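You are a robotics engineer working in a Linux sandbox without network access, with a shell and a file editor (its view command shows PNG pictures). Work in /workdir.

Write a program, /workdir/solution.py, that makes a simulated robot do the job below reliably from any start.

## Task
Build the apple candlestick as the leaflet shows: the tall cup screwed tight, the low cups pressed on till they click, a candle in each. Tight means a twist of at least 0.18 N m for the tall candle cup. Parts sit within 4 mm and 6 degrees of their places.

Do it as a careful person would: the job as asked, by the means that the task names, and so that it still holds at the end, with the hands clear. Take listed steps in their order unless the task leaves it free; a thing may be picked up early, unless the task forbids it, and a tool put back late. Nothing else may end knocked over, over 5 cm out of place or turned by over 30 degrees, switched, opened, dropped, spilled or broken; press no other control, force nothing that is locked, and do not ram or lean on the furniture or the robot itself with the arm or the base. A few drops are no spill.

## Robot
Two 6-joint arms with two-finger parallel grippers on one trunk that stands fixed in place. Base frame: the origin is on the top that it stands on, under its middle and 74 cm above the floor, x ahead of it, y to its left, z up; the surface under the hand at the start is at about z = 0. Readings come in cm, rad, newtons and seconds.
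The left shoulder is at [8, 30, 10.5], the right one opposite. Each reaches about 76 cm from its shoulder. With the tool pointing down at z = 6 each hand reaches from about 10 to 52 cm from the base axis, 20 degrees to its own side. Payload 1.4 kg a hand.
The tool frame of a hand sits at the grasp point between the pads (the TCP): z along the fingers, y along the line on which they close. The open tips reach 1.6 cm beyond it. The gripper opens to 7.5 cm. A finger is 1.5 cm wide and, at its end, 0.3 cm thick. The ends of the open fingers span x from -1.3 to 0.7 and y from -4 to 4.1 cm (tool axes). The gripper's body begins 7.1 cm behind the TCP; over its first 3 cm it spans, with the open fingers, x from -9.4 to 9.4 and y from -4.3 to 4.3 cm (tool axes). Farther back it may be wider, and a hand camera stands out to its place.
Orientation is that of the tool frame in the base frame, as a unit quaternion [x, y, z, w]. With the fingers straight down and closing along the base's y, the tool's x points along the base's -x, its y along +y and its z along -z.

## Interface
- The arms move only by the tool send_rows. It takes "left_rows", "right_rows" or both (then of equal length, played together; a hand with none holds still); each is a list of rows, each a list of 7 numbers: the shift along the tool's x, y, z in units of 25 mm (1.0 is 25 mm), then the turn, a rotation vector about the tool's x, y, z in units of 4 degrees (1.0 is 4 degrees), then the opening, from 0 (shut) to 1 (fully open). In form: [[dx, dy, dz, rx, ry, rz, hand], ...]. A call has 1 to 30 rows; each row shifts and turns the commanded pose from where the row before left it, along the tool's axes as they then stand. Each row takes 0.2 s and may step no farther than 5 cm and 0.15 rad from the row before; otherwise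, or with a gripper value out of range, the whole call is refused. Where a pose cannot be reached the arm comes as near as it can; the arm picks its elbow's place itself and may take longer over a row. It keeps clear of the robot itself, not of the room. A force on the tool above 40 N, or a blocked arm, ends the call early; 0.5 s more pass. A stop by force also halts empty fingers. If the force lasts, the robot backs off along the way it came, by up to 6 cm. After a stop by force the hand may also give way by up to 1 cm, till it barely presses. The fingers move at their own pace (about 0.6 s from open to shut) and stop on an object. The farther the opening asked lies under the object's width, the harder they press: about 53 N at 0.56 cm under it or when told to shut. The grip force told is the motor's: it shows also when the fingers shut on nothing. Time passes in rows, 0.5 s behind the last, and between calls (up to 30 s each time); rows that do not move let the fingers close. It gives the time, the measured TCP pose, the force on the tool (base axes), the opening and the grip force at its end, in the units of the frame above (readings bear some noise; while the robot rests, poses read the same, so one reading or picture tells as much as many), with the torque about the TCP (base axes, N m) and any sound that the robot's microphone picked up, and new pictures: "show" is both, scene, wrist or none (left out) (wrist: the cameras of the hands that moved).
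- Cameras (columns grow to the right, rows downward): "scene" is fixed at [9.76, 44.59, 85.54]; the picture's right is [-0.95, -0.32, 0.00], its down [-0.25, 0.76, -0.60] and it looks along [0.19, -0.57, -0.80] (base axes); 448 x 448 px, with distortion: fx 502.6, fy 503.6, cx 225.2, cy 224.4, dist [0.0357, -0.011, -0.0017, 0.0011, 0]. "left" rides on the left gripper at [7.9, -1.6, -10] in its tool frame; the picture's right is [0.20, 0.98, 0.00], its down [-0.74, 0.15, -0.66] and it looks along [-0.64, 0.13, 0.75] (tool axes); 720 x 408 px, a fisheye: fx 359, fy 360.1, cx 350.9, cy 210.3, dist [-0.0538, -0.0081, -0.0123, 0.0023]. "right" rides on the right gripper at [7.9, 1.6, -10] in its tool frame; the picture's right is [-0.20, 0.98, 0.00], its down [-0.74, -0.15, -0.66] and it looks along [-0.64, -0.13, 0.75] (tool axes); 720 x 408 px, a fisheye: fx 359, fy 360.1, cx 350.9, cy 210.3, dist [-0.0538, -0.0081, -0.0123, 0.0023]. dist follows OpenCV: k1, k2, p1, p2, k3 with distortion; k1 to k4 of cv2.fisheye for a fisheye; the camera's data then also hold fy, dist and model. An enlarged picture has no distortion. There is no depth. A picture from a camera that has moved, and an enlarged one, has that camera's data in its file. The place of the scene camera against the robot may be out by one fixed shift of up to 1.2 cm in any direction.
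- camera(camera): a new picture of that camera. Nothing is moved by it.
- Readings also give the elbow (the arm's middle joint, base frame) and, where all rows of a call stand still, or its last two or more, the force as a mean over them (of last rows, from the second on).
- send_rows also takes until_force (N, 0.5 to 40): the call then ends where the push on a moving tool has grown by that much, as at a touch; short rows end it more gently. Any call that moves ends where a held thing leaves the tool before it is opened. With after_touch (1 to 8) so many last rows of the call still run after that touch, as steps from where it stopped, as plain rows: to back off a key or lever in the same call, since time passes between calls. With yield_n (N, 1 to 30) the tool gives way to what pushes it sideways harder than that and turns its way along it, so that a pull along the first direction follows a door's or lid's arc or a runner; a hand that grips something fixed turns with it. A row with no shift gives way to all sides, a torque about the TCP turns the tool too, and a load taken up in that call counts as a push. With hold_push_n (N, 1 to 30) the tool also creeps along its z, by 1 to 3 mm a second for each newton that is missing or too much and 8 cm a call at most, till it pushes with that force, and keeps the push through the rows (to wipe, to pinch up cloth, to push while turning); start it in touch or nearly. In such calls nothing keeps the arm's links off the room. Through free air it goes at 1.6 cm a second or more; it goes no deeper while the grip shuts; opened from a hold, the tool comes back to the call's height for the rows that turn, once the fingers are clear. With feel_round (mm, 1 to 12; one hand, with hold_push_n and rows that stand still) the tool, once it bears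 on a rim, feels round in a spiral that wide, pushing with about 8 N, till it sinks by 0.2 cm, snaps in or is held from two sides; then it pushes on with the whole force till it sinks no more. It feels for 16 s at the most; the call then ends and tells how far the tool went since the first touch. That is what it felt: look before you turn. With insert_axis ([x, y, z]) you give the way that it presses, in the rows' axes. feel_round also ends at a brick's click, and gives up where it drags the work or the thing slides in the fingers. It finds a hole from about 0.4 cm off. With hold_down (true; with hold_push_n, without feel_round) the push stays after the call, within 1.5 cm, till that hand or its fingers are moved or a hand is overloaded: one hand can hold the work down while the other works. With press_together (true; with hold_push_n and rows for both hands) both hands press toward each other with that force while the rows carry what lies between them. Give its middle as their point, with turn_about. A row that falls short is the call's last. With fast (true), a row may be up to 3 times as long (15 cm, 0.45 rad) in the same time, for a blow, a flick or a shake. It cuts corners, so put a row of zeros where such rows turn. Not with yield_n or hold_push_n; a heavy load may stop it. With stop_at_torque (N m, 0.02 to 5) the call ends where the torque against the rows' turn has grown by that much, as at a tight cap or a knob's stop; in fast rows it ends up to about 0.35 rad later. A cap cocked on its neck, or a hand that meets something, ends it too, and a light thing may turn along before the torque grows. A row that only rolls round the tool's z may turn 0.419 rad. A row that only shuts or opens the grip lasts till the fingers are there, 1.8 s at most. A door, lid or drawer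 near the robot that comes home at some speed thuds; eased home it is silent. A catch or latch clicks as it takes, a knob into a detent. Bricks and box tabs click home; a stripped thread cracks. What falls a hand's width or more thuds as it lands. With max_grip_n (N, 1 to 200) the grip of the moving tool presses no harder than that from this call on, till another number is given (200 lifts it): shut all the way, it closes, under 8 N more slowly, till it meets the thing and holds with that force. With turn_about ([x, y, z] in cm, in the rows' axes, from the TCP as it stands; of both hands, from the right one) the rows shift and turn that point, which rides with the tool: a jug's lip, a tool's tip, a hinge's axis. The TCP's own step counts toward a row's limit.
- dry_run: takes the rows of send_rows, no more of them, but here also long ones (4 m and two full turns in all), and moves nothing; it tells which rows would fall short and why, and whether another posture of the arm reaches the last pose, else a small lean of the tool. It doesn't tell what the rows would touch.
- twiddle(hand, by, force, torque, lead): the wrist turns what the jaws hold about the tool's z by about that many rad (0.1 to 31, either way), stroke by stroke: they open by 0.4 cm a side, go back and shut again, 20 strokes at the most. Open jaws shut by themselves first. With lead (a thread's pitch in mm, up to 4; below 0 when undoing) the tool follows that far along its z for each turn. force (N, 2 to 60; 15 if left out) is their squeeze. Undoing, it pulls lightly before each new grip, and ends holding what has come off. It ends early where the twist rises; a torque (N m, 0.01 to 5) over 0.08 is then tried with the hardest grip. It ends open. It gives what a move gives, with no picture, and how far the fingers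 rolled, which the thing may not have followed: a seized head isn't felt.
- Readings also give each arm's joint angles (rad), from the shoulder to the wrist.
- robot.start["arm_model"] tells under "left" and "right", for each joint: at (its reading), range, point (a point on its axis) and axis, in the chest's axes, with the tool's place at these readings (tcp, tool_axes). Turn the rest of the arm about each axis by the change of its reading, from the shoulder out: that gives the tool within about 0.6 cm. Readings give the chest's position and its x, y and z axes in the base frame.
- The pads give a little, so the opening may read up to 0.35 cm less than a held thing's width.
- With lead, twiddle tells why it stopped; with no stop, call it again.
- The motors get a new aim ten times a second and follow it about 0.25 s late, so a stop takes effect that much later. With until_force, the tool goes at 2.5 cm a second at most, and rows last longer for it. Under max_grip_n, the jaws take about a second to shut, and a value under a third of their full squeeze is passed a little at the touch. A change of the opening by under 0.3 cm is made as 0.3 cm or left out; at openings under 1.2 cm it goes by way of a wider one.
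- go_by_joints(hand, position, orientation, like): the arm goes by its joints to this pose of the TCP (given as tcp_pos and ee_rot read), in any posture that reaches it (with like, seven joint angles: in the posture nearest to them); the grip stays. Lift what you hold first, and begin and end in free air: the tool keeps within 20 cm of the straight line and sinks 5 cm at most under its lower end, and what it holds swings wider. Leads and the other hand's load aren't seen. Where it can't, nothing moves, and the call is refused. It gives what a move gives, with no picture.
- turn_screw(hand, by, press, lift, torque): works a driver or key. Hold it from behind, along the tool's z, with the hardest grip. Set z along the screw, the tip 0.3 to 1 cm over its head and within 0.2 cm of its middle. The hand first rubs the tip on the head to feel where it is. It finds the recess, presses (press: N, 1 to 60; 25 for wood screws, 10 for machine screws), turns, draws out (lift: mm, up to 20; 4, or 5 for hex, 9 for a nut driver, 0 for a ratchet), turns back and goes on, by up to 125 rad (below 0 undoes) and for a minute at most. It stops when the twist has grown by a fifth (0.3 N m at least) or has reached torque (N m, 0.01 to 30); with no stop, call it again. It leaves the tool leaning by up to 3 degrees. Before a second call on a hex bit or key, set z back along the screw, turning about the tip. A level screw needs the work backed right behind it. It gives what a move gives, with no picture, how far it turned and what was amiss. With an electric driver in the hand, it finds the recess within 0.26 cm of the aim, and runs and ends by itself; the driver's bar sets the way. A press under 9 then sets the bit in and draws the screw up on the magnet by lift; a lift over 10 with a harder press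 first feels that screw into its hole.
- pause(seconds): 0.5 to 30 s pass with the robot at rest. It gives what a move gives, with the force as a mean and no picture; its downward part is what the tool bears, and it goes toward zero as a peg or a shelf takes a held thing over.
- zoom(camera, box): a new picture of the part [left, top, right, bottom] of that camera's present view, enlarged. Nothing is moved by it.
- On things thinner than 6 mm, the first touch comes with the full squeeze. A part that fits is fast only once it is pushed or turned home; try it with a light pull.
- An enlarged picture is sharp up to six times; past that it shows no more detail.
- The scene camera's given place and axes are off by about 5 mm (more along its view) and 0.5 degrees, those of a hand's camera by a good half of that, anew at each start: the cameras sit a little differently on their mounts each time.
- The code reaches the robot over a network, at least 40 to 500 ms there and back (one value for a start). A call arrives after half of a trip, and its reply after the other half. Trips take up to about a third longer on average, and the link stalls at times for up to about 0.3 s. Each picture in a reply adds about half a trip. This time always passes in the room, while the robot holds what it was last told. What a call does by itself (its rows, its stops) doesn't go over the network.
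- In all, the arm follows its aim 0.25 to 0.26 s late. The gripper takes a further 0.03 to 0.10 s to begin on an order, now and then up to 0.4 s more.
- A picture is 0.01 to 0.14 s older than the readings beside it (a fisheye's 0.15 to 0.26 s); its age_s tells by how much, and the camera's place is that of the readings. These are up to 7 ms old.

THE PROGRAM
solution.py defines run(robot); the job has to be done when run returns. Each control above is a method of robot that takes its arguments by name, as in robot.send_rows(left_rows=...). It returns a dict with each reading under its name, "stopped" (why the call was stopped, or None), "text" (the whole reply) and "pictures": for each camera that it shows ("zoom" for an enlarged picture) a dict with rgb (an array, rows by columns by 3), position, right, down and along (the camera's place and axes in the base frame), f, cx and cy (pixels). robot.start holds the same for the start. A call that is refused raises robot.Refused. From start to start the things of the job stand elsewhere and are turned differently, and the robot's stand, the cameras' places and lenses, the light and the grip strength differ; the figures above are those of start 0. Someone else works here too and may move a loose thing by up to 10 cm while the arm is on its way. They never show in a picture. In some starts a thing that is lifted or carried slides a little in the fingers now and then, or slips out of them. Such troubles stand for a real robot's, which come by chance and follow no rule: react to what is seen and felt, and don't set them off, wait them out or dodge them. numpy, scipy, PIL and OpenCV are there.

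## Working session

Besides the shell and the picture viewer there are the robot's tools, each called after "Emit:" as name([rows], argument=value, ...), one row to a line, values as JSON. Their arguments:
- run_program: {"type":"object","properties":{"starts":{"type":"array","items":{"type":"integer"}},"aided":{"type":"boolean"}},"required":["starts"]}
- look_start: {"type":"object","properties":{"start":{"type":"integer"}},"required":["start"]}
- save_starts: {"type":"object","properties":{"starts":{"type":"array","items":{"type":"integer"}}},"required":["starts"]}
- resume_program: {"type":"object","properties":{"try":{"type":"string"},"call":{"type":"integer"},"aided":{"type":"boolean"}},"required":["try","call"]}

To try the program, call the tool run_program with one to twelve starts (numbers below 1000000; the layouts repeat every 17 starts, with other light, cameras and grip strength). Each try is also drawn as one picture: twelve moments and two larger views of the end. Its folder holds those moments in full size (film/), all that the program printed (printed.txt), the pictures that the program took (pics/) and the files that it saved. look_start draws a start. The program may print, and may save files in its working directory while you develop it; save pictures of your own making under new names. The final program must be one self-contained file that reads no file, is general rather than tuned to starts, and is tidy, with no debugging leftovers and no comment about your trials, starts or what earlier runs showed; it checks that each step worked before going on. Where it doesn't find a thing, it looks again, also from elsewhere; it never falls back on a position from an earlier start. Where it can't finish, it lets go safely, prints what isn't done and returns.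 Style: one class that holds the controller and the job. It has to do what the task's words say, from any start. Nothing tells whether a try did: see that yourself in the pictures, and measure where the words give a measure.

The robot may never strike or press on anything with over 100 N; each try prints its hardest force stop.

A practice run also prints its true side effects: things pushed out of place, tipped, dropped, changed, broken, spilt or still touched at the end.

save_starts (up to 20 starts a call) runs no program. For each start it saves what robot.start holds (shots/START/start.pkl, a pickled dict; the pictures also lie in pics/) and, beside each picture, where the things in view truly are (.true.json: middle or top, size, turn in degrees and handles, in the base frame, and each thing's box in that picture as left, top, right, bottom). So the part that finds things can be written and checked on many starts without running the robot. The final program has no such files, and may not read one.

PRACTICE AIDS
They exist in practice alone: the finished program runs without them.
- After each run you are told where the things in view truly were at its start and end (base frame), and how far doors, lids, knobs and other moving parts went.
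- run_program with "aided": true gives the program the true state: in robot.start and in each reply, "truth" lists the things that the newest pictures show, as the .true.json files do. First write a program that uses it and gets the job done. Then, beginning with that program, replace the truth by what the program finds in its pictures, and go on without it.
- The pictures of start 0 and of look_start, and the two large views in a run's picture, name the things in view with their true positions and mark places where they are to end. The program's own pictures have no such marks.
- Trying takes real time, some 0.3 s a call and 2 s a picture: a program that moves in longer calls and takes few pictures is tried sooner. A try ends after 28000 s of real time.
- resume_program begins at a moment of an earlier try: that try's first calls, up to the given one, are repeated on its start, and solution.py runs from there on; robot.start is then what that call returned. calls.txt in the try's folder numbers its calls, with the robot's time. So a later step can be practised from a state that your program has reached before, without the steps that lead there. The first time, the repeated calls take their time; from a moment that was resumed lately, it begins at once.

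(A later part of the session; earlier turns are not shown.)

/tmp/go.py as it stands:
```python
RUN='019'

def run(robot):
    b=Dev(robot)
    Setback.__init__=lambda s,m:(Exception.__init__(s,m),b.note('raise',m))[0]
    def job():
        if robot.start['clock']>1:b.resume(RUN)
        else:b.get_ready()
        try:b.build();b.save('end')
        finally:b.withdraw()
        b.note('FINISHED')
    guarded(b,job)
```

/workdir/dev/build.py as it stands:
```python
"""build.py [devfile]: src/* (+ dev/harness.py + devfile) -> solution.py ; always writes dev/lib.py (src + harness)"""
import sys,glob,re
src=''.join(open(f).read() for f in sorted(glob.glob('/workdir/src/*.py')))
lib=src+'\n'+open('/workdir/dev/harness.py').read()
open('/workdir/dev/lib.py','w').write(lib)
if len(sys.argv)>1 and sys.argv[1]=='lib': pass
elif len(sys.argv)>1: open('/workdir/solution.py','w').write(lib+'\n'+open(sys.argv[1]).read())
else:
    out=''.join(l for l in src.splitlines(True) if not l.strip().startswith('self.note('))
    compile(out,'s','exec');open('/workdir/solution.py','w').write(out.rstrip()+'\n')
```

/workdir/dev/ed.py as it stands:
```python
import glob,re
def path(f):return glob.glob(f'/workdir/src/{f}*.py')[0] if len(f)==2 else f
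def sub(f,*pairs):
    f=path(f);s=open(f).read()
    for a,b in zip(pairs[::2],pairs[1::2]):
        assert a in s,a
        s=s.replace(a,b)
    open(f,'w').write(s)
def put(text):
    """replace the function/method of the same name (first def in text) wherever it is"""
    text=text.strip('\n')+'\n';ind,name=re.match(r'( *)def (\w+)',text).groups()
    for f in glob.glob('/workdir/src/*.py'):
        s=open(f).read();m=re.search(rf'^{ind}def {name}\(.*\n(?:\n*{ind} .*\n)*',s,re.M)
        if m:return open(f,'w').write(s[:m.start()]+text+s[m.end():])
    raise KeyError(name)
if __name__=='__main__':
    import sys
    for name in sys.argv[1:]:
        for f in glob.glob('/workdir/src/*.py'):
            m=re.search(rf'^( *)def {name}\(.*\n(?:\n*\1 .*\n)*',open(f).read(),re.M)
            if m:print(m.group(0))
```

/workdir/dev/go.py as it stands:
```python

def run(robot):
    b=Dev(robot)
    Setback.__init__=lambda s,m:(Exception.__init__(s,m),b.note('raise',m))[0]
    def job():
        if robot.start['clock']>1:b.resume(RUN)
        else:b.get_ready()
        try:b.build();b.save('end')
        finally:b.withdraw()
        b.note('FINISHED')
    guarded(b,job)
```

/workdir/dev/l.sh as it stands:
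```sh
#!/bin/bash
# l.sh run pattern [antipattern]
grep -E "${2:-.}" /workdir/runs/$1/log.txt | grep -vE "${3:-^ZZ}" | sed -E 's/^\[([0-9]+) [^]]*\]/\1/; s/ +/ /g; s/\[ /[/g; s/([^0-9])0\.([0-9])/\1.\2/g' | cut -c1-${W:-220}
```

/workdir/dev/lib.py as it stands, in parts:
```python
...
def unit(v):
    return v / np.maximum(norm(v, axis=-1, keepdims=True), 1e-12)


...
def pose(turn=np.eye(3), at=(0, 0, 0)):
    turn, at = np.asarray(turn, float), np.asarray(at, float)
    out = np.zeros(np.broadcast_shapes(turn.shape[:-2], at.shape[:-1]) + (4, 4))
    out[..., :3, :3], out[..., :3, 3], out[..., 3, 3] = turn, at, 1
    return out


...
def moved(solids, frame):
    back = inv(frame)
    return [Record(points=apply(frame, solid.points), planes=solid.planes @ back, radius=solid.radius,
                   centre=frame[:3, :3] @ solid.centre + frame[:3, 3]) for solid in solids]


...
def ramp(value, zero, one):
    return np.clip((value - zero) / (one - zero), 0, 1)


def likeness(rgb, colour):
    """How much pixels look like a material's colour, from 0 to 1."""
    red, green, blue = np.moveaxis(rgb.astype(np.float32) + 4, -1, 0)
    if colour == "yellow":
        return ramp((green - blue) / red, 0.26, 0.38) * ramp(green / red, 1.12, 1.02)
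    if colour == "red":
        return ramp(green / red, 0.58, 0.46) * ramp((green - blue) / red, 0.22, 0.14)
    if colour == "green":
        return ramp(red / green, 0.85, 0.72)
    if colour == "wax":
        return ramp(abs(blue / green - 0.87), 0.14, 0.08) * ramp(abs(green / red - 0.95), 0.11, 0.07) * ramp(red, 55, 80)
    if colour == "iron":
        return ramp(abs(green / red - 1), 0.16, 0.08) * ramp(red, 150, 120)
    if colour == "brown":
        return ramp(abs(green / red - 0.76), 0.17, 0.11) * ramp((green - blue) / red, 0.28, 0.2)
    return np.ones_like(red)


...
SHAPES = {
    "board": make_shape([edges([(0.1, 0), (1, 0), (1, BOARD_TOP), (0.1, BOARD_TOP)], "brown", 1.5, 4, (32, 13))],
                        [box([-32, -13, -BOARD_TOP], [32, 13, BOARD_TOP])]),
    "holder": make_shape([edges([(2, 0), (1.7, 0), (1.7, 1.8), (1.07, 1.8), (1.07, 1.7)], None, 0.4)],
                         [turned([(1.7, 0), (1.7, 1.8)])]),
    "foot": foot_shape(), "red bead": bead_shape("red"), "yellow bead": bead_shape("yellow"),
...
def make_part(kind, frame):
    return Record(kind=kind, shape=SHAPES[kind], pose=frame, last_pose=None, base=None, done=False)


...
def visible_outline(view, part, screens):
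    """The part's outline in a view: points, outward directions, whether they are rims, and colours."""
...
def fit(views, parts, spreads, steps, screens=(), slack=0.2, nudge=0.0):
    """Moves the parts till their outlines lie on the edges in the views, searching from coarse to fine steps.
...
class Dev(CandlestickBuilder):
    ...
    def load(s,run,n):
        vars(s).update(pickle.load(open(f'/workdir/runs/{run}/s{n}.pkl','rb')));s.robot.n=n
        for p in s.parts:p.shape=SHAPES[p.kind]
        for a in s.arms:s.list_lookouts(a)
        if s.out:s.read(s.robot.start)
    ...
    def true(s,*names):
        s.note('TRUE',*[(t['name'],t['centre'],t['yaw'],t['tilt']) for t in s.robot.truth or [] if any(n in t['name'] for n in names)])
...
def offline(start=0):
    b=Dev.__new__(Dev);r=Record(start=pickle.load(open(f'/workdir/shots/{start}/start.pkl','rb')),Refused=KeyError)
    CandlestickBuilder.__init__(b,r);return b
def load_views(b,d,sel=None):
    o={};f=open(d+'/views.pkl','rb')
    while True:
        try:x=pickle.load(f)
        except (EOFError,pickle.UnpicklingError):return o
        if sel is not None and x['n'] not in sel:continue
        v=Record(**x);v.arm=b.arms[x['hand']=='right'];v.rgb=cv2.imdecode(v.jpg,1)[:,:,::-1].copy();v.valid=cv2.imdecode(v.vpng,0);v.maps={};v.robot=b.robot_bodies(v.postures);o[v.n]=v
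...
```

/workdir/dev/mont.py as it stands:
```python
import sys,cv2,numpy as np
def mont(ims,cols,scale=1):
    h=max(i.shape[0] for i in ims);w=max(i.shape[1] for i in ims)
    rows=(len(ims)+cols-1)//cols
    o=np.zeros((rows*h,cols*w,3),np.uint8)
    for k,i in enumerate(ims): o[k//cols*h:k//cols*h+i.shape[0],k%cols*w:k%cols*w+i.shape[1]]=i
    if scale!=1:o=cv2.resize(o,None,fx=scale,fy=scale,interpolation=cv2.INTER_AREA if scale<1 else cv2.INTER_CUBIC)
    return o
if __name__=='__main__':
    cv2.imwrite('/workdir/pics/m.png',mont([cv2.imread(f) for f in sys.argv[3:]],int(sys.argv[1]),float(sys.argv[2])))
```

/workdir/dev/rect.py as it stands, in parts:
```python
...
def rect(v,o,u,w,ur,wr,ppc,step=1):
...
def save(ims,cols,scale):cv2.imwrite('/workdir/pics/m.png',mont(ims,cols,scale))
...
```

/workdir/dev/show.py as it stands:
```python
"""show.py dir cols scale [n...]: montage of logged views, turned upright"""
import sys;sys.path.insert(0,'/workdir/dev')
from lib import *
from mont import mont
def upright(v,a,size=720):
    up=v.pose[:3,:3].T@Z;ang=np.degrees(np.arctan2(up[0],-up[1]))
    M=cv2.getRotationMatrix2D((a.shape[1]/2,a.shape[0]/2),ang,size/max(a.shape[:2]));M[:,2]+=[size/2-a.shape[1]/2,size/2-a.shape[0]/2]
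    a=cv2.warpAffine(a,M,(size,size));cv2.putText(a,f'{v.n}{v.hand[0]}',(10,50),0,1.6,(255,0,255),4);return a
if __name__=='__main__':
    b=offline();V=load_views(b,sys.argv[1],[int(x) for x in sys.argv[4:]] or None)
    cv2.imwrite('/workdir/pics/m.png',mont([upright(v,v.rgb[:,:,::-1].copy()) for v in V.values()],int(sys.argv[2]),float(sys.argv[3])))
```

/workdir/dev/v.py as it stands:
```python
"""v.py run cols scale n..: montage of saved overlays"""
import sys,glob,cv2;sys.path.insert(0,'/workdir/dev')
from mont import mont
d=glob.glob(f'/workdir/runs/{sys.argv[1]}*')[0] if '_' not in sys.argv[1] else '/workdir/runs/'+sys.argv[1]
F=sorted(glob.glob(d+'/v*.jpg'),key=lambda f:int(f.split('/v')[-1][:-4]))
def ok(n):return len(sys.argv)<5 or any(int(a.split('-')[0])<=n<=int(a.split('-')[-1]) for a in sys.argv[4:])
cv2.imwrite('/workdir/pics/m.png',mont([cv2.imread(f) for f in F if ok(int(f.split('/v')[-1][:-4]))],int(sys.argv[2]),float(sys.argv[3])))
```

View /workdir/pics/m.png

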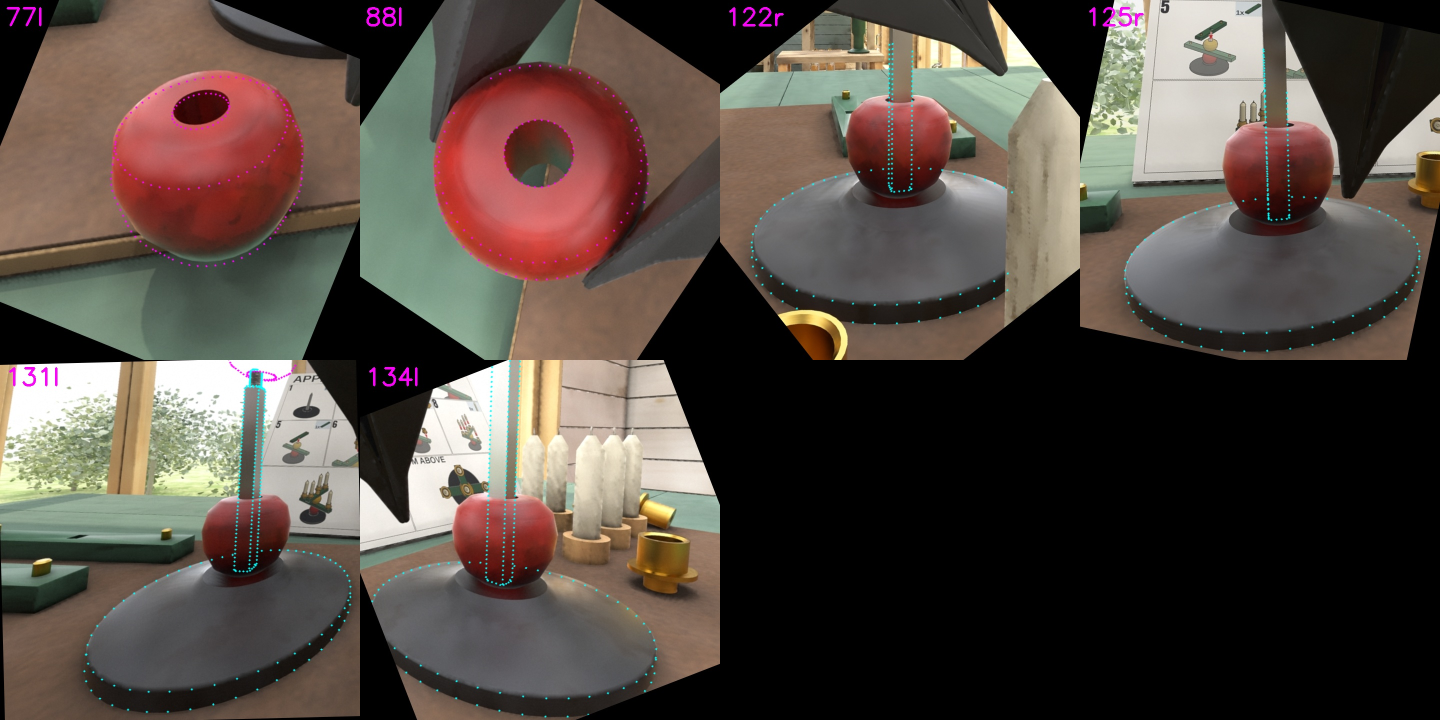

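View /workdir/pics/tw.png

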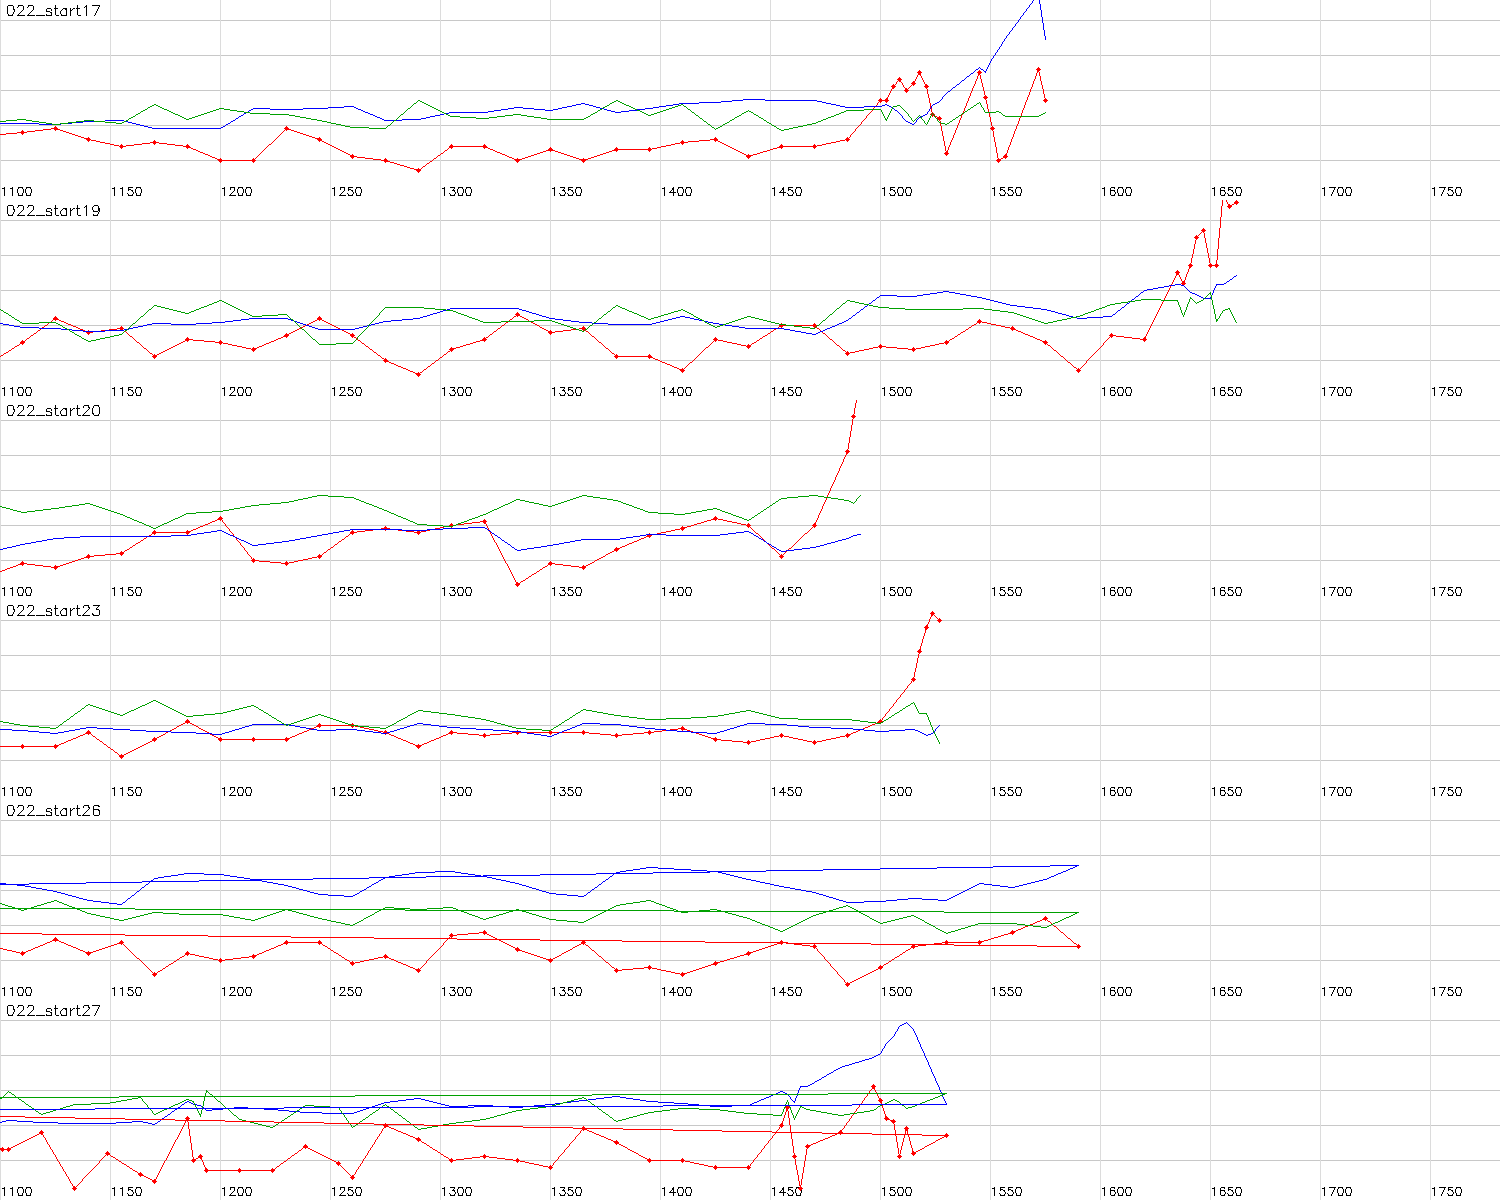

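```bash
cd /workdir
python3 - <<'E'
import json
for s in range(17):
    t=json.load(open(f'/workdir/shots/{s}/pics/000_scene.true.json'))
    t=t if isinstance(t,list) else t.get('things',t)
    print(s,[(x['name'],x.get('size'),x.get('tilt'),x['centre']) for x in t if 'red' in x['name'] or 'foot' in x['name']])
E
grep -h "confirm red\|confirm yellow" runs/022*/log.txt | awk '$7>0.2' | cut -c1-110; sed -n 1,40p dev/rect.py
```

```text
0 [('candlestick foot', [14.0, 14.0, 15.7], 0, [38.0, -3.0, 9.1]), ('red apple bead', [5.4, 5.4, 4.6], 0, [26.5, 28.7, 3.5])]
1 [('candlestick foot', [14.0, 14.0, 15.7], 0, [38.0, -3.0, 9.1]), ('red apple bead', [5.4, 5.4, 4.6], 0, [27.8, 24.4, 3.5])]
2 [('candlestick foot', [14.0, 14.0, 15.7], 0, [32.6, 2.0, 9.1]), ('red apple bead', [5.4, 5.4, 4.6], 37, [3.3, 10.9, 2.6])]
3 [('candlestick foot', [14.0, 14.0, 15.7], 0, [38.0, 2.0, 9.1]), ('red apple bead', [5.4, 5.4, 4.6], 0, [30.0, 27.3, 3.5])]
4 [('candlestick foot', [14.0, 14.0, 15.7], 0, [37.8, 3.4, 9.1]), ('red apple bead', [5.4, 5.4, 4.6], 0, [24.2, 34.7, 3.5])]
5 [('candlestick foot', [14.0, 14.0, 15.7], 0, [32.7, 12.5, 9.1]), ('red apple bead', [5.4, 5.4, 4.6], 0, [17.6, 17.7, 3.5])]
6 [('candlestick foot', [14.0, 14.0, 15.7], 0, [34.0, 6.5, 9.1]), ('red apple bead', [5.4, 5.4, 4.6], 180, [14.7, 22.1, 2.3])]
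7 [('candlestick foot', [14.0, 14.0, 15.7], 0, [33.0, 7.0, 9.1]), ('red apple bead', [5.4, 5.4, 4.6], 0, [23.3, 35.9, 3.5])]
8 [('candlestick foot', [14.0, 14.0, 15.7], 0, [38.0, -3.0, 9.1]), ('red apple bead', [5.4, 5.4, 4.6], 0, [25.0, 19.5, 3.5])]
9 [('candlestick foot', [14.0, 14.0, 15.7], 0, [33.3, -8.3, 9.1]), ('red apple bead', [5.4, 5.4, 4.6], 0, [27.2, 19.4, 3.5])]
10 [('candlestick foot', [14.0, 14.0, 15.7], 0, [37.9, 2.7, 9.1]), ('red apple bead', [5.4, 5.4, 4.6], 0, [22.4, 33.0, 3.5])]
11 [('candlestick foot', [14.0, 14.0, 15.7], 0, [38.0, 12.0, 9.1]), ('red apple bead', [5.4, 5.4, 4.6], 0, [29.1, 38.7, 3.5])]
12 [('candlestick foot', [14.0, 14.0, 15.7], 0, [33.0, -3.0, 9.1]), ('red apple bead', [5.4, 5.4, 4.6], 0, [26.6, 27.4, 3.5])]
13 [('candlestick foot', [14.0, 14.0, 15.7], 0, [38.0, 12.0, 9.1]), ('red apple bead', [5.4, 5.4, 4.6], 0, [26.4, 34.7, 3.5])]
14 [('candlestick foot', [14.0, 14.0, 15.7], 0, [33.0, 7.0, 9.1]), ('red apple bead', [5.4, 5.4, 4.6], 40, [16.0, 37.9, 2.6])]
15 [('candlestick foot', [14.0, 14.0, 15.7], 0, [28.0, -3.0, 9.1]), ('red apple bead', [5.4, 5.4, 4.6], 0, [18.4, 14.9, 3.5])]
16 [('candlestick foot', [14.0, 14.0, 15.7], 0, [38.0, 2.0, 9.1]), ('red apple bead', [5.4, 5.4, 4.6], 0, [23.8, 25.1, 3.5])]
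[111 367s 524r] confirm red bead 0.29 0.66 [ 0.09 -0.01 -0.01] [ 1.08  0.78 -1.62]
[252 794s 948r] confirm yellow bead 0.46 0.53 [ 0.07 -0.01  0.06] [ 0.23 -0.47 -0.89]
[217 681s 975r] confirm red bead 0.62 0.64 [-0.05  0.05 -0.04] [ 0.68  0.08 -1.44]
[319 951s 1276r] confirm yellow bead 0.46 0.65 [0.07 0.02 0.03] [0.17 1.82 0.27]
[138 444s 611r] confirm red bead 0.30 0.66 [ 0.11 -0.03  0.16] [ 0.   -0.46 -0.73]
[286 879s 1091r] confirm yellow bead 0.42 0.57 [ 0.15  0.15 -0.09] [ 0.03 -1.92  1.09]
[125 374s 484r] confirm red bead 0.27 0.60 [-0.05  0.09  0.1 ] [-0.33 -0.34 -2.46]
[125 374s 484r] confirm red bead 0.27 0.59 [-0.05  0.09  0.11] [-0.58 -0.26 -0.87]
[134 417s 519r] confirm red bead 0.24 0.64 [-0.14  0.11  0.08] [-0.84  2.28  0.95]
[134 417s 519r] confirm red bead 0.24 0.64 [-0.15  0.1   0.09] [-1.03  2.38  1.37]
[159 474s 620r] confirm red bead 0.25 0.64 [ 0.14 -0.04  0.09] [ 1.11 -2.01 -3.26]
[159 474s 621r] confirm red bead 0.26 0.64 [ 0.13 -0.04  0.09] [ 1.13 -1.9  -3.9 ]
[168 511s 651r] confirm red bead 0.30 0.68 [ 0.14 -0.14  0.01] [-1.18 -0.18  1.25]
[302 872s 1084r] confirm yellow bead 0.44 0.69 [ 0.06 -0.01 -0.03] [ 0.74  0.09 -0.13]
[110 383s 536r] confirm red bead 0.27 0.58 [0.09 0.02 0.16] [-1.23 -0.62  2.59]
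[110 383s 537r] confirm red bead 0.27 0.58 [0.1  0.03 0.16] [-1.2  -0.59  0.43]
[120 424s 569r] confirm red bead 0.31 0.59 [0.05 0.14 0.03] [-0.04 -0.35 -1.34]
[266 850s 1050r] confirm yellow bead 0.41 0.59 [-0.14 -0.1   0.03] [-1.3   2.06  1.29]
[114 366s 517r] confirm red bead 0.29 0.65 [0.02 0.06 0.12] [ 0.92  0.01 -1.72]
[247 785s 948r] confirm yellow bead 0.48 0.44 [ 0.02 -0.35  0.11] [ 1.15  0.71 -1.18]
import sys;sys.path.insert(0,'/workdir/dev')
from lib import *
from mont import mont
def setup(d='runs/010_start6',err='runs/007_start6/err.pkl',sel=None,start=6):
    b=offline(start)
    for a,e in zip(b.arms,pickle.load(open('/workdir/'+err,'rb'))):a.errors=e
    return b,load_views(b,'/workdir/'+d,sel)
def rect(v,o,u,w,ur,wr,ppc,step=1):
    U,W=np.meshgrid(np.arange(ur[0],ur[1],1/ppc),np.arange(wr[1],wr[0],-1/ppc))
    P=o+U[...,None]*u+W[...,None]*w
    im=sample(v.rgb,project(v,P)[0])[:,:,::-1].copy()
    ov=im.copy()
    for x in np.arange(np.ceil(ur[0]/step)*step,ur[1],step):
        c=int((x-ur[0])*ppc);cv2.line(ov,(c,0),(c,9999),(255,255,0) if abs(x)>1e-6 else (0,0,255),1);cv2.putText(im,f'{x:g}',(c+1,12),0,.4,(255,0,255),1);cv2.putText(ov,f'{x:g}',(c+1,12),0,.4,(255,0,255),1)
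    for x in np.arange(np.ceil(wr[0]/step)*step,wr[1],step):
        c=int((wr[1]-x)*ppc);cv2.line(ov,(0,c),(9999,c),(255,255,0) if abs(x)>1e-6 else (0,0,255),1);cv2.putText(im,f'{x:g}',(0,c-1),0,.4,(255,0,255),1);cv2.putText(ov,f'{x:g}',(0,c-1),0,.4,(255,0,255),1)
    return cv2.addWeighted(im,.65,ov,.35,0)
from show import upright
def overlay(v,parts,screens=(),crop=None,col=(255,0,255)):
    im=v.rgb[:,:,::-1].copy();k=1;o=np.zeros(2)
    if crop is not None:
        c,d=project(v,crop[0]);h=crop[1]*v.f/d;k=360/h;o=c-h
        im=cv2.warpAffine(im,np.array([[k,0,-o[0]*k],[0,k,-o[1]*k]]),(720,720),flags=cv2.INTER_CUBIC)
    for p in parts:
        oth=[s for q in parts if q is not p for s in moved(q.shape.solids,q.pose)]
        P,_,rim,_=visible_outline(v,p,oth+list(screens))
        for x,r in zip((project(v,P)[0]-o)*k,rim):cv2.circle(im,tuple(int(t) for t in x*8),14,col if r else (255,255,0),-1,cv2.LINE_AA,3)
    return upright(v,im)
def save(ims,cols,scale):cv2.imwrite('/workdir/pics/m.png',mont(ims,cols,scale))
def survey(s):
    import glob
    d=glob.glob(f'/workdir/runs/*_start{s}/cal.pkl')[0];b=offline(s%17);E,P,b.landmarks=pickle.load(open(d,'rb'))
    for a,e in zip(b.arms,E):a.errors=e
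    V=list(load_views(b,os.path.dirname(d)).values())[:len(P)]
    for v,p in zip(V,P):v.pose=p
    for a in b.arms:a.motors=b.mirrored(a,PARK);a.width=0;b.update_arm(a)
    return b,V
STARTS=[0,1,2,3,4,8,9,10,12,14,15]
```

```bash
cd /workdir; export OMP_NUM_THREADS=1 OPENBLAS_NUM_THREADS=1; ls runs/022_start19 | grep -v "^v[0-9]\|^s[0-9]"; cat > dev/g1.py <<'E'
from rect import *
ims=[]
for run,sv,n,kind in [('022_start22',73,125,'red bead'),('022_start19',None,217,'red bead'),('022_start27',None,114,'red bead'),('022_start17',None,252,'yellow bead'),('022_start19',None,319,'yellow bead'),('022_start23',None,302,'yellow bead')]:
    import glob
    b=offline(); f=sorted(glob.glob(f'/workdir/runs/{run}/s[0-9]*.pkl'))[0]; d=pickle.load(open(f,'rb'))
    for a,e in zip(b.arms,d['arms']):a.errors=e.errors
    v=load_views(b,'/workdir/runs/'+run,[n])[n]
    P=dict(v.parts); p=make_part(kind,P[kind])
    fit([v],[p],[[.5,.5,.5,.001,.001,.001]],[.16,.1,.05],slack=.001)
    o=p.pose[:3,3];u=unit(np.cross(Z,v.pose[:3,3]-o))
    im=rect(v,o,u,Z,(-3.5,3.5),(-1,6),68)
    Q,_,_,_=visible_outline(v,p,[]);e=v.pose[:3,3];nn=np.cross(u,Z)
    Q=e+(Q-e)*(((o-e)@nn)/((Q-e)@nn))[:,None]-o
    for q in Q:cv2.circle(im,(int((q@u+3.5)*68),int((6-q[2])*68)),1,(255,0,0),-1)
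    print(run,kind,p.score,np.degrees(np.arcsin(unit(e-o-2.3*Z)[2])))
    ims.append(im)
save(ims,3,1)
E
cd dev; python3 g1.py
```

```text
calls.txt
film
film.png
log.txt
pics
printed.txt
solution.py
views.pkl
022_start22 red bead 0.2671739193148782 16.97986541455111
022_start19 red bead 0.0394430605036356 14.835033661057231
022_start27 red bead 0.3384891487440777 15.797299235638963
022_start17 yellow bead 0.5727417230241915 15.614106523897119
022_start19 yellow bead 0.7287396578884979 11.205761759428272
022_start23 yellow bead 0.547045922086846 16.4106841698796
```

View /workdir/pics/m.png

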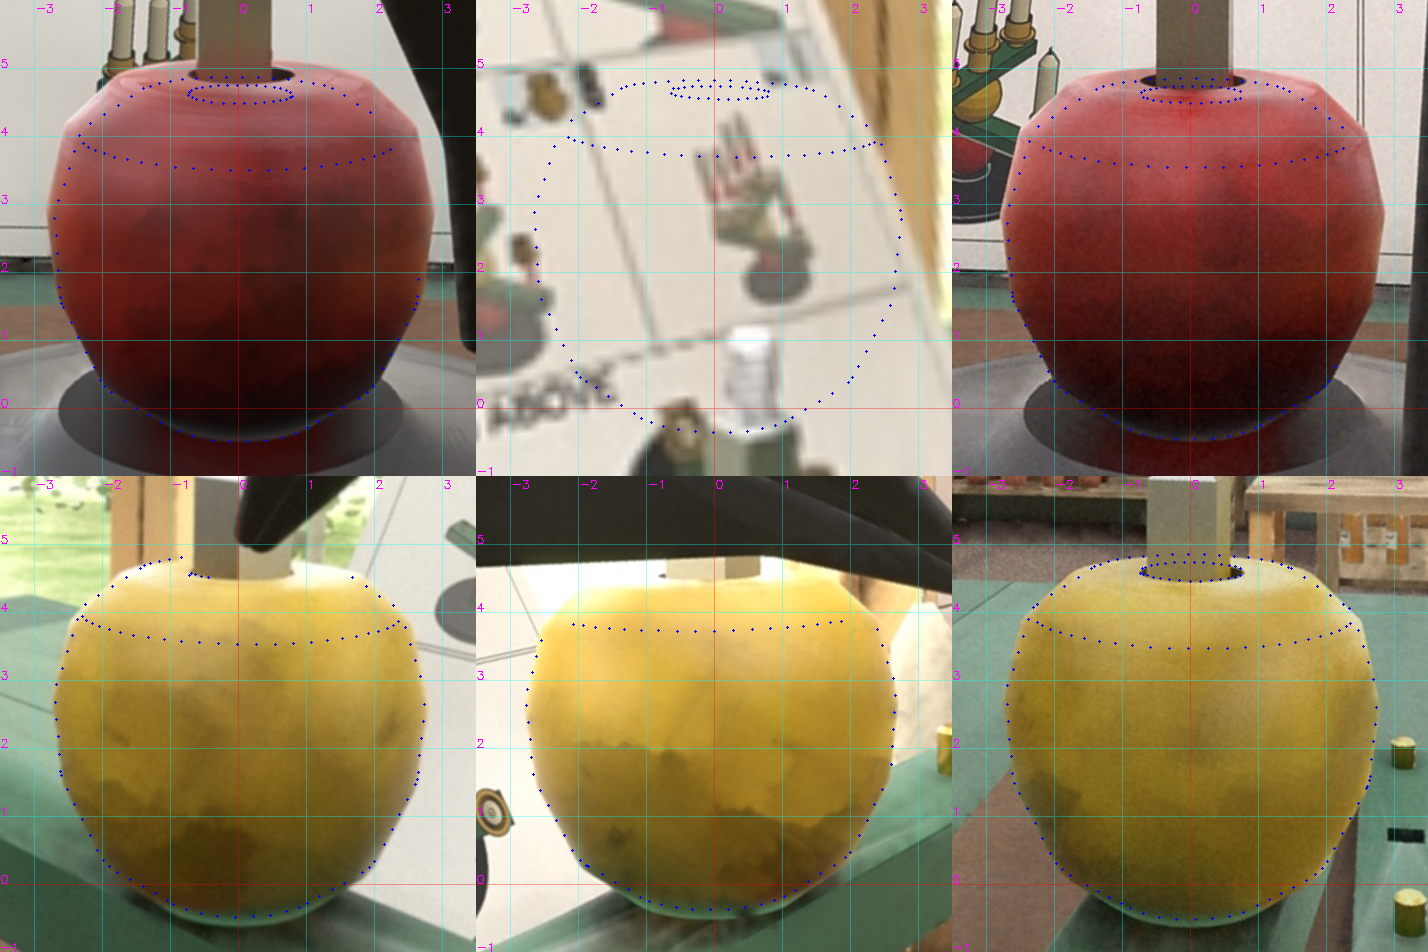

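```bash
cd /workdir; export OMP_NUM_THREADS=1 OPENBLAS_NUM_THREADS=1; cat > dev/g2.py <<'E'
from rect import *
import glob,copy
def scaled(kind,k):
    s=copy.copy(SHAPES[kind]);s.outline=[(c,p*np.array([k,1,1,1])[:,None]) for c,p in s.outline];return s
for run,n,kind in [('022_start22',125,'red bead'),('022_start22',134,'red bead'),('022_start19',217,'red bead'),('022_start27',114,'red bead'),('022_start17',252,'yellow bead'),('022_start19',319,'yellow bead'),('022_start23',302,'yellow bead')]:
    b=offline(); f=sorted(glob.glob(f'/workdir/runs/{run}/s[0-9]*.pkl'))[0]; d=pickle.load(open(f,'rb'))
    for a,e in zip(b.arms,d['arms']):a.errors=e.errors
    V=list(load_views(b,'/workdir/runs/'+run,range(n-4,n+1)).values())
    P=dict(V[-1].parts)
    scr=[s for k in ['red bead','long bar'] if k!=kind and kind[0]=='y' for s in moved(SHAPES[k].solids,P[k])]
    out=[]
    for k in (1,1.02,1.04,1.06):
        p=make_part(kind,P[kind]);p.shape=scaled(kind,k)
        fit(V,[p],[[.5,.5,.5,.03,.03,.001]],[.16,.16,.1,.05,.03,.02],scr,slack=.2)
        q=make_part('foot',P['foot']);q.shape=scaled('foot',1+(k-1)/2)
        fit(V,[q],[[.5,.5,.5,.02,.02,.1]],[.16,.16,.1,.05,.03,.02],scr+moved(p.shape.solids,p.pose),slack=.2)
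        out.append((p.score,q.score))
    print(run,kind,len(V),np.array(out).T.round(2).tolist())
E
cd dev; python3 g2.py; grep -h "gripped" ../runs/022*/log.txt | grep "5.40" | awk '{print $5}' | tr '\n' ' '; grep -c . ../runs/022_start19/printed.txt; ./l.sh 022_start19 "plan|inspect|raise" | head -12
```

```text
022_start22 red bead 2 [[0.22, 0.18, 0.15, 0.16], [0.56, 0.56, 0.56, 0.59]]
022_start22 red bead 2 [[0.03, 0.03, 0.02, 0.02], [0.49, 0.52, 0.52, 0.51]]
022_start19 red bead 2 [[0.05, 0.06, 0.06, 0.06], [0.5, 0.49, 0.48, 0.47]]
022_start27 red bead 2 [[0.23, 0.21, 0.23, 0.21], [0.62, 0.64, 0.64, 0.65]]
022_start17 yellow bead 2 [[0.44, 0.42, 0.39, 0.27], [0.55, 0.57, 0.56, 0.57]]
022_start19 yellow bead 2 [[0.45, 0.44, 0.39, 0.31], [0.6, 0.58, 0.6, 0.63]]
022_start23 yellow bead 2 [[0.43, 0.41, 0.42, 0.37], [0.7, 0.68, 0.66, 0.65]]
5.22 5.18 5.12 5.19 5.23 5.18 5.26 5.22 5.25 5.18 5.21 5.23 5.21 5.16 5.21 5.17 5.21 5.24 5.21 0
64 inspect red bead [.57 .54] [-.19 .02 -.23] tilt 37.48
64 plan red bead left cost 5.50 from [3.28 10.76 2.71] lean 48.00 to [32.55 .98 4.3 ]
207 raise the left arm stopped short: stopped in row 11 (left hand): the held thing left the tool; the commanded pose is now the measured one
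210 raise the red bead slipped out over its place
217 plan long bar left cost 1.51 from [39.11 21.08 1.98] lean 42.00 to [32.61 1.06 7.66]
268 inspect yellow bead [.76 .78] [.14 -.02 .01] tilt 1.31
268 plan yellow bead right cost 1.37 from [25.74 16.54 3.48] lean 42.00 to [32.6 1.1 9.55]
319 plan short bar left cost 1.63 from [32.07 21.07 2.11] lean 45.00 to [32.57 1.01 13.78]
375 inspect tall cup [.79 .73] [.02 -.06 .23] tilt 75.68
375 plan tall cup right cost 19.41 from [19.77 .33 2.96] lean 80.00 to [22.24 -35.26 .84]
412 inspect tall cup [.62 .79] [-.04 .07 .12] tilt 76.32
412 plan tall cup right cost 4.46 from [20.65 -37.11 1.76] lean 65.00 to [32.93 1.1 15.56]
```

```bash
cd /workdir; export OMP_NUM_THREADS=1 OPENBLAS_NUM_THREADS=1; cat dev/mk.sh; python3 - <<'E'
import sys;sys.path.insert(0,'dev')
from ed import *
sub('20','''        return ramp(green / red, 0.58, 0.46) * ramp((green - blue) / red, 0.22, 0.14)''','''        return ramp((2 * green - blue) / red, 0.8, 0.68) * ramp(green / red, 0.8, 0.68)''')
E
dev/mk.sh 022; cd dev; sed -i "s/for k in (1,1.02,1.04,1.06)/for k in (1,1.02,1.04)/; s/p=make_part(kind,P\[kind\])/p=make_part(kind,shifted(P['foot'],STACK[kind]*Z))/" g2.py; python3 g2.py; python3 g1.py
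```

```text
#!/bin/bash
# mk.sh RUN : dev build that resumes from states of RUN when resumed
cd /workdir; (echo "RUN='$1'"; cat dev/go.py) > /tmp/go.py; python3 dev/build.py /tmp/go.py; python3 dev/build.py lib; python3 -m pyflakes solution.py 2>/dev/null | head
022_start22 red bead 2 [[0.44, 0.44, 0.43], [0.57, 0.58, 0.57]]
022_start22 red bead 2 [[0.44, 0.46, 0.44], [0.65, 0.64, 0.65]]
022_start19 red bead 2 [[0.6, 0.57, 0.54], [0.64, 0.63, 0.62]]
022_start27 red bead 2 [[0.52, 0.5, 0.31], [0.64, 0.64, 0.64]]
022_start17 yellow bead 2 [[0.45, 0.45, 0.41], [0.57, 0.56, 0.56]]
022_start19 yellow bead 2 [[0.45, 0.45, 0.39], [0.6, 0.59, 0.61]]
022_start23 yellow bead 2 [[0.4, 0.4, 0.4], [0.7, 0.7, 0.67]]
022_start22 red bead 0.47766604619311426 16.641783738665918
022_start19 red bead 0.03943870662428226 14.834558555138537
022_start27 red bead 0.6030644227267882 15.454327430288103
022_start17 yellow bead 0.5727417230241915 15.614106523897119
022_start19 yellow bead 0.7287396578884979 11.205761759428272
022_start23 yellow bead 0.547045922086846 16.4106841698796
```

```bash
cd /workdir; dev/l.sh 022_start26 "." | awk '/plan tall/{f=1} f' | grep -v "settle\|track" | awk '/ turn /{n++; if(n>14 && n%12 && n<104)next} {print} /plan low/{exit}' | cut -c1-130 | tail -75; dev/l.sh 022_start27 "raise|TEXT|plan tall|regrip|confirm tall" | head -30 | cut -c1-170
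```

```text
320 plan tall cup right cost 4.84 from [43.16 -35.44 2.46] lean 75.00 to [33.16 -8.51 15.43]
327 gripped 2.46 2.70
340 seen [.15 -.07 .78] [.4 1.67 -2.31]
343 seen [-.07 .05 .42] [.36 1.47 -.57]
344 touch [-.14 .05 -.12] [-.5 .9 -1.1]
345 bear 2 0 [-.12 -.03 -.67] [-.25 .76 -.5 ] [-2. -1.4 .9]
347 seen [-.07 -.05 -.64] [-.15 -.34 -.64]
350 turn 15 .03 .03 [-.06 .09 .35] [1.1 -1. 6. ]
351 turn 30 .04 .04 [-.08 .13 .31] [.4 -1.9 6.1]
352 turn 45 .04 .03 [-.06 .16 .27] [.3 -.8 6.7]
353 turn 60 .07 .05 [.03 .14 .25] [-1.6 -2.3 4.8]
354 turn 75 .07 .04 [.1 .12 .3 ] [0. -1.6 4.5]
355 turn 90 .06 .02 [.14 .09 .32] [1.1 -1.8 4.8]
356 turn 105 .06 .02 [.25 .07 .36] [2. -.6 4.5]
362 turn 120 -.00 -.05 [.07 .07 .1 ] [1.8 .3 4.7]
363 turn 135 -.00 -.04 [.07 .07 .06] [2.6 0. 4.2]
364 turn 150 .09 .04 [.09 .07 .03] [3.8 1.5 3.3]
365 turn 165 .11 .06 [.1 .03 .01] [2.9 .8 2.4]
366 turn 180 .08 .03 [.13 -0. .06] [3.7 .1 2.7]
367 turn 195 .02 -.02 [.15 -.04 .1 ] [3.6 0. 2.6]
368 turn 210 .04 -.01 [.22 -.05 .14] [3.1 -.2 3.3]
388 turn 360 .09 .04 [-.06 .13 .12] [2.4 1.1 5.7]
410 turn 540 -.01 -.05 [-.17 .03 .13] [1.4 1.8 4.2]
427 turn 720 .10 .06 [-.04 .25 .06] [.8 -.9 2.9]
449 turn 900 .00 -.04 [-.45 .51 -.25] [-3.3 -1.4 5.4]
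471 turn 1080 -.02 -.06 [-.69 .32 -.03] [.7 -.6 4.7]
488 turn 1260 -.01 -.04 [.03 .6 .01] [1.4 2. 3.3]
510 turn 1440 .02 -.01 [-.44 .63 -.08] [-.9 -.8 4. ]
523 turn 1560 .08 .05 [-.25 .64 -.04] [-.7 -.4 3.5]
524 turn 1575 .12 .08 [-.03 .77 0. ] [.1 .4 3.1]
530 turn 1590 .04 .00 [-.9 .07 -.02] [.4 -3. 4.5]
531 TEXT stopped in row 6 (right hand): the held thing left the tool; the commanded pose is now the measured one
531 raise the right arm stopped short: stopped in row 6 (right hand): the held thing left the tool; the commanded pose is now the 
534 raise the tall cup slipped out over its place
534 SETBACK the tall cup slipped out over its place
540 confirm tall cup .57 .51 [.17 .04 .09] [-.07 -.19 1.74]
540 regrip tall cup
549 gripped 2.60 2.70
556 seen [.38 .14 -1.05] [-.5 .64 -1.68]
557 bear 2 0 [-.03 .18 -1.1 ] [-.08 .88 .18] [1.7 2.4 .5]
559 seen [.11 .11 -1.08] [-.31 .3 -.06]
561 turn 15 .15 .15 [.34 .06 -.07] [-2. -.4 5.6]
562 turn 18 .15 .15 [.32 .06 -.07] [-1.9 .4 5.3]
563 turn 21 .20 .12 [.31 .09 -.07] [-.5 1.5 5.1]
564 turn 24 .25 .10 [.31 .11 -.07] [-.5 .4 5.5]
565 turn 27 .31 .16 [.3 .08 -.06] [-1.2 1.3 5.7]
566 turn 30 .43 .28 [.34 .09 -.05] [-1.1 1.7 4.1]
567 turn 33 .44 .26 [.27 .09 -.05] [-.7 .1 5. ]
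568 turn 36 .50 .31 [.4 .06 -.06] [-1.9 1.9 4.9]
581 confirm tall cup .66 .27 [.08 -.11 .07] [-.44 -.21 .81]
581 next
581 SAVED low cup
585 inspect low cup [.83 .84] [-.11 .11 -.1 ] tilt .92
585 plan low cup right cost 2.74 from [32.38 -28.35 2.64] lean 30.00 to [39.12 -9.89 15.23]
300 plan tall cup right cost 5.42 from [43.59 -26.19 2.26] lean 90.00 to [38.33 4.3 15.55]
536 TEXT stopped in row 9 (right hand): the held thing left the tool; the commanded pose is now the measured one
536 raise the right arm stopped short: stopped in row 9 (right hand): the held thing left the tool; the commanded pose is now the measured one
539 raise the tall cup slipped out over its place
545 confirm tall cup .62 .40 [.71 -.17 -.09] [.16 2.01 -3.57]
545 regrip tall cup
572 raise the tall cup and its place can't be made out
584 confirm tall cup .41 .49 [.11 .03 .07] [1.25 1.67 .7 ]
584 regrip tall cup
636 raise the right arm can't go straight there
639 raise the right arm can't go straight there
647 confirm tall cup .59 .28 [.88 -.17 -.08] [.25 2.28 1.06]
655 confirm tall cup .62 .57 [.22 -.05 -.11] [.93 -.21 1.63]
655 regrip tall cup
680 raise the tall cup and its place can't be made out
692 confirm tall cup .57 .30 [.66 -.48 -.14] [.95 1.5 -1.25]
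701 confirm tall cup .51 .75 [.06 -.15 -.02] [.59 -.61 1.32]
701 regrip tall cup
724 raise the tall cup and its place can't be made out
736 confirm tall cup .62 .39 [-.31 -.74 .01] [.92 -.82 .14]
736 regrip tall cup
767 raise the tall cup and its place can't be made out
779 confirm tall cup .58 .46 [-.51 -.16 .02] [-.38 .16 1.37]
779 regrip tall cup
850 TEXT stopped in row 6 (left hand): the held thing left the tool; the commanded pose is now the measured one
850 raise the left arm stopped short: stopped in row 6 (left hand): the held thing left the tool; the commanded pose is now the measured one
853 raise the tall cup slipped out over its place
859 confirm tall cup .60 .46 [.11 -.16 .07] [.65 -.05 .23]
859 regrip tall cup
880 raise the tall cup and its place can't be made out
```

```bash
cd /workdir; cat src/35_grasps.py; dev/l.sh 022_start26 "track" | awk '$1>=322 && $1<=559' | cut -c1-200; python3 dev/v.py 022_start26 4 0.5 346 347 537-559; sed -n '/^def jacobian/,/^$/p;/^def joint_error/,/^$/p' src/10_kinematics.py; grep -n "FRICTION_LAG\|STIFFNESS" src/1*.py
```

```text
# ---------------------------------------------------------------- ways to hold the parts

def symmetries(kind):
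    """The turns about its axis that leave a part looking the same."""
    count = 2 if "bar" in kind else 24
    return pose(spin(Z, np.arange(count) * 2 * np.pi / count))


@lru_cache(None)
def grasps_for(kind):
    """Tool poses in the part's frame, each with the part's width there and how much it is disliked."""
    found, height = [], SHAPES[kind].height

    def add(leans, width, dislike, level=None, lowest=None, along=0.0, depth=0.7):
        for lean in np.array(leans) * DEG:
            turn, pad = leaning(0, lean), np.array([-0.05, 0, depth])
            hangs = -((FINGER_SOLIDS[0].points - pad) @ turn[2]).min()
            contact = [along, 0, lowest + hangs if level is None else level]
            found.append((pose(turn, contact - turn @ pad), width, dislike))

    if "bead" in kind:
        add(range(-180, 180, 6), 5.4, 0, level=2.7, depth=0.2)
    elif "bar" in kind:
        for along, dislike in ((0, 0), (-2.2, 0.2), (-4, 0.8)):
            add(range(-30, 61, 3), 2.8, dislike, lowest=0.3, along=along)
        for (roll, width, back), lean in product([(90, 1.6, 1.1), (180, 2.8, 1.2), (270, 1.6, 1.1)], (-20, 0, 20, 40)):
            found.append((pose(spin(X, roll * DEG), 0.8 * Z) @ pose(leaning(0, lean * DEG), back * Z), width, 1))
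    elif "cup" in kind:
        add(range(-50, 101, 5), 2.7, 0, lowest=height - 1.75)
        add(range(-180, 180, 10), 3.7, 3, level=height - 2.15, depth=0.5)
    else:
        for level, dislike in ((7.8, 0), (6.5, 0.1), (5.2, 0.3)):
            add(range(-30, 101, 6), 2.0, dislike, level=level, depth=0.3)
        add(range(-90, 121, 10), 2.0, 1, level=6.5, depth=1.0)
    tools, widths, dislikes = map(np.array, zip(*found))
    return Record(tools=tools, widths=widths, dislikes=dislikes)


def resting_turns(kind):
    """The ways to set a part down for a new grasp: its turn, how far it falls and how much that is disliked."""
    if "bar" in kind:
        return [(spin(Z, swing * DEG) @ spin(X, roll * DEG), 1.0 if roll else 0, 1.5 if roll else 0)
                for roll in (0, 40, -40, 105, -105) for swing in range(0, 180, 45)]
    lying = {"tall cup": 75, "low cup": 105, "candle": 90}.get(kind, 102)
    turns = [(turn, 0, 1.5) for turn in spin(Z, np.arange(0, 360, 45) * DEG) @ spin(Y, lying * DEG)]
    return turns + ([] if kind == "candle" else [(np.eye(3), 0, 0)])


323 track (tall cup .72 [.72] [124] [.1 .24 .06] [-.89 .33 -.11])
325 track (tall cup .72 [.72] [125] [0. .03 -.03] [-.09 .09 -.12])
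330 track (tall cup .63 [.63] [140] [.1 .03 -.08] [.64 1.4 .53])
340 track (tall cup .68 [.6 .67 .78] [143 114 111] [.01 -.03 -.03] [-1.02 .39 -1.06]) (foot .48 [.27 .59 .55] [67 79 72] [-.31 -.26 .01] [-.39 -.01 .81])
343 track (tall cup .64 [.52 .79] [144 114] [-.02 .02 0. ] [-.2 -.17 -.06]) (foot .52 [.48 .54] [38 72] [.04 -.06 -.02] [.01 0. -.02])
347 track (tall cup .64 [.51 .8 ] [136 117] [.01 .02 .01] [1.05 -.32 -.17]) (foot .55 [.45 .63] [12 15] [-.01 .02 -.03] [-0. -0. -.01])
540 track (tall cup .57 [.52 .62] [172 161] [.31 -.02 -.11] [.83 -.56 1.67]) (foot .51 [.52 .5 ] [20 72] [.27 -.03 -.2 ] [.74 -.36 -.07])
545 track (tall cup .67 [.67] [136] [.28 .11 .01] [.39 -.72 .1 ])
547 track (tall cup .70 [.7] [123] [.15 .17 .06] [-.13 .25 .3 ])
556 track (tall cup .59 [.54 .63 .6 ] [102 91 94] [.02 .05 -.01] [-.18 .62 -2.49]) (foot .25 [.15 .29 .26] [28 43 67] [.23 .09 -0. ] [.8 -.02 -.76])
559 track (tall cup .61 [.59 .63] [102 93] [.03 -0. 0. ] [.16 -.57 -.23]) (foot .47 [0. .47] [0 30] [-.1 -.04 -.02] [-.03 .02 .02])
def jacobian(side, q, point):
    """The motion of a point of the tool (cm) and the tool's turn, for each joint's turn."""
    frames = link_frames(side, q)[..., :6, :, :]
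    axes = (frames[..., :3, :3] @ JOINT_AXES[:, :, None])[..., 0]
    lever = np.asarray(point)[..., None, :] - frames[..., :3, 3]
    return np.swapaxes(np.concatenate([np.cross(axes, lever), axes], -1), -1, -2)

def joint_error(side, q, errors):
    """By how much the joints truly stand off their motors' readings."""
    frames = link_frames(side, q)
    axes = (frames[..., :6, :3, :3] @ JOINT_AXES[:, :, None])[..., 0]
    load = 0
    for link, mass, centre in LINK_MASSES:
        lever = apply(frames[..., link, :, :], [centre]) - frames[..., :6, :3, 3]
        load = load + (np.cross(lever, -0.098 * mass * Z) * axes).sum(-1) * (np.arange(6) <= link)
    return errors[..., :6] + np.repeat(errors[..., 6:8], 3, axis=-1) * load

src/10_kinematics.py:9:STIFFNESS = np.array([80, 80, 80, 10, 10, 10])
src/10_kinematics.py:10:FRICTION_LAG = np.array([0.30, 0.52, 0.48, 0.42, 0.40, 0.42]) * DEG
```

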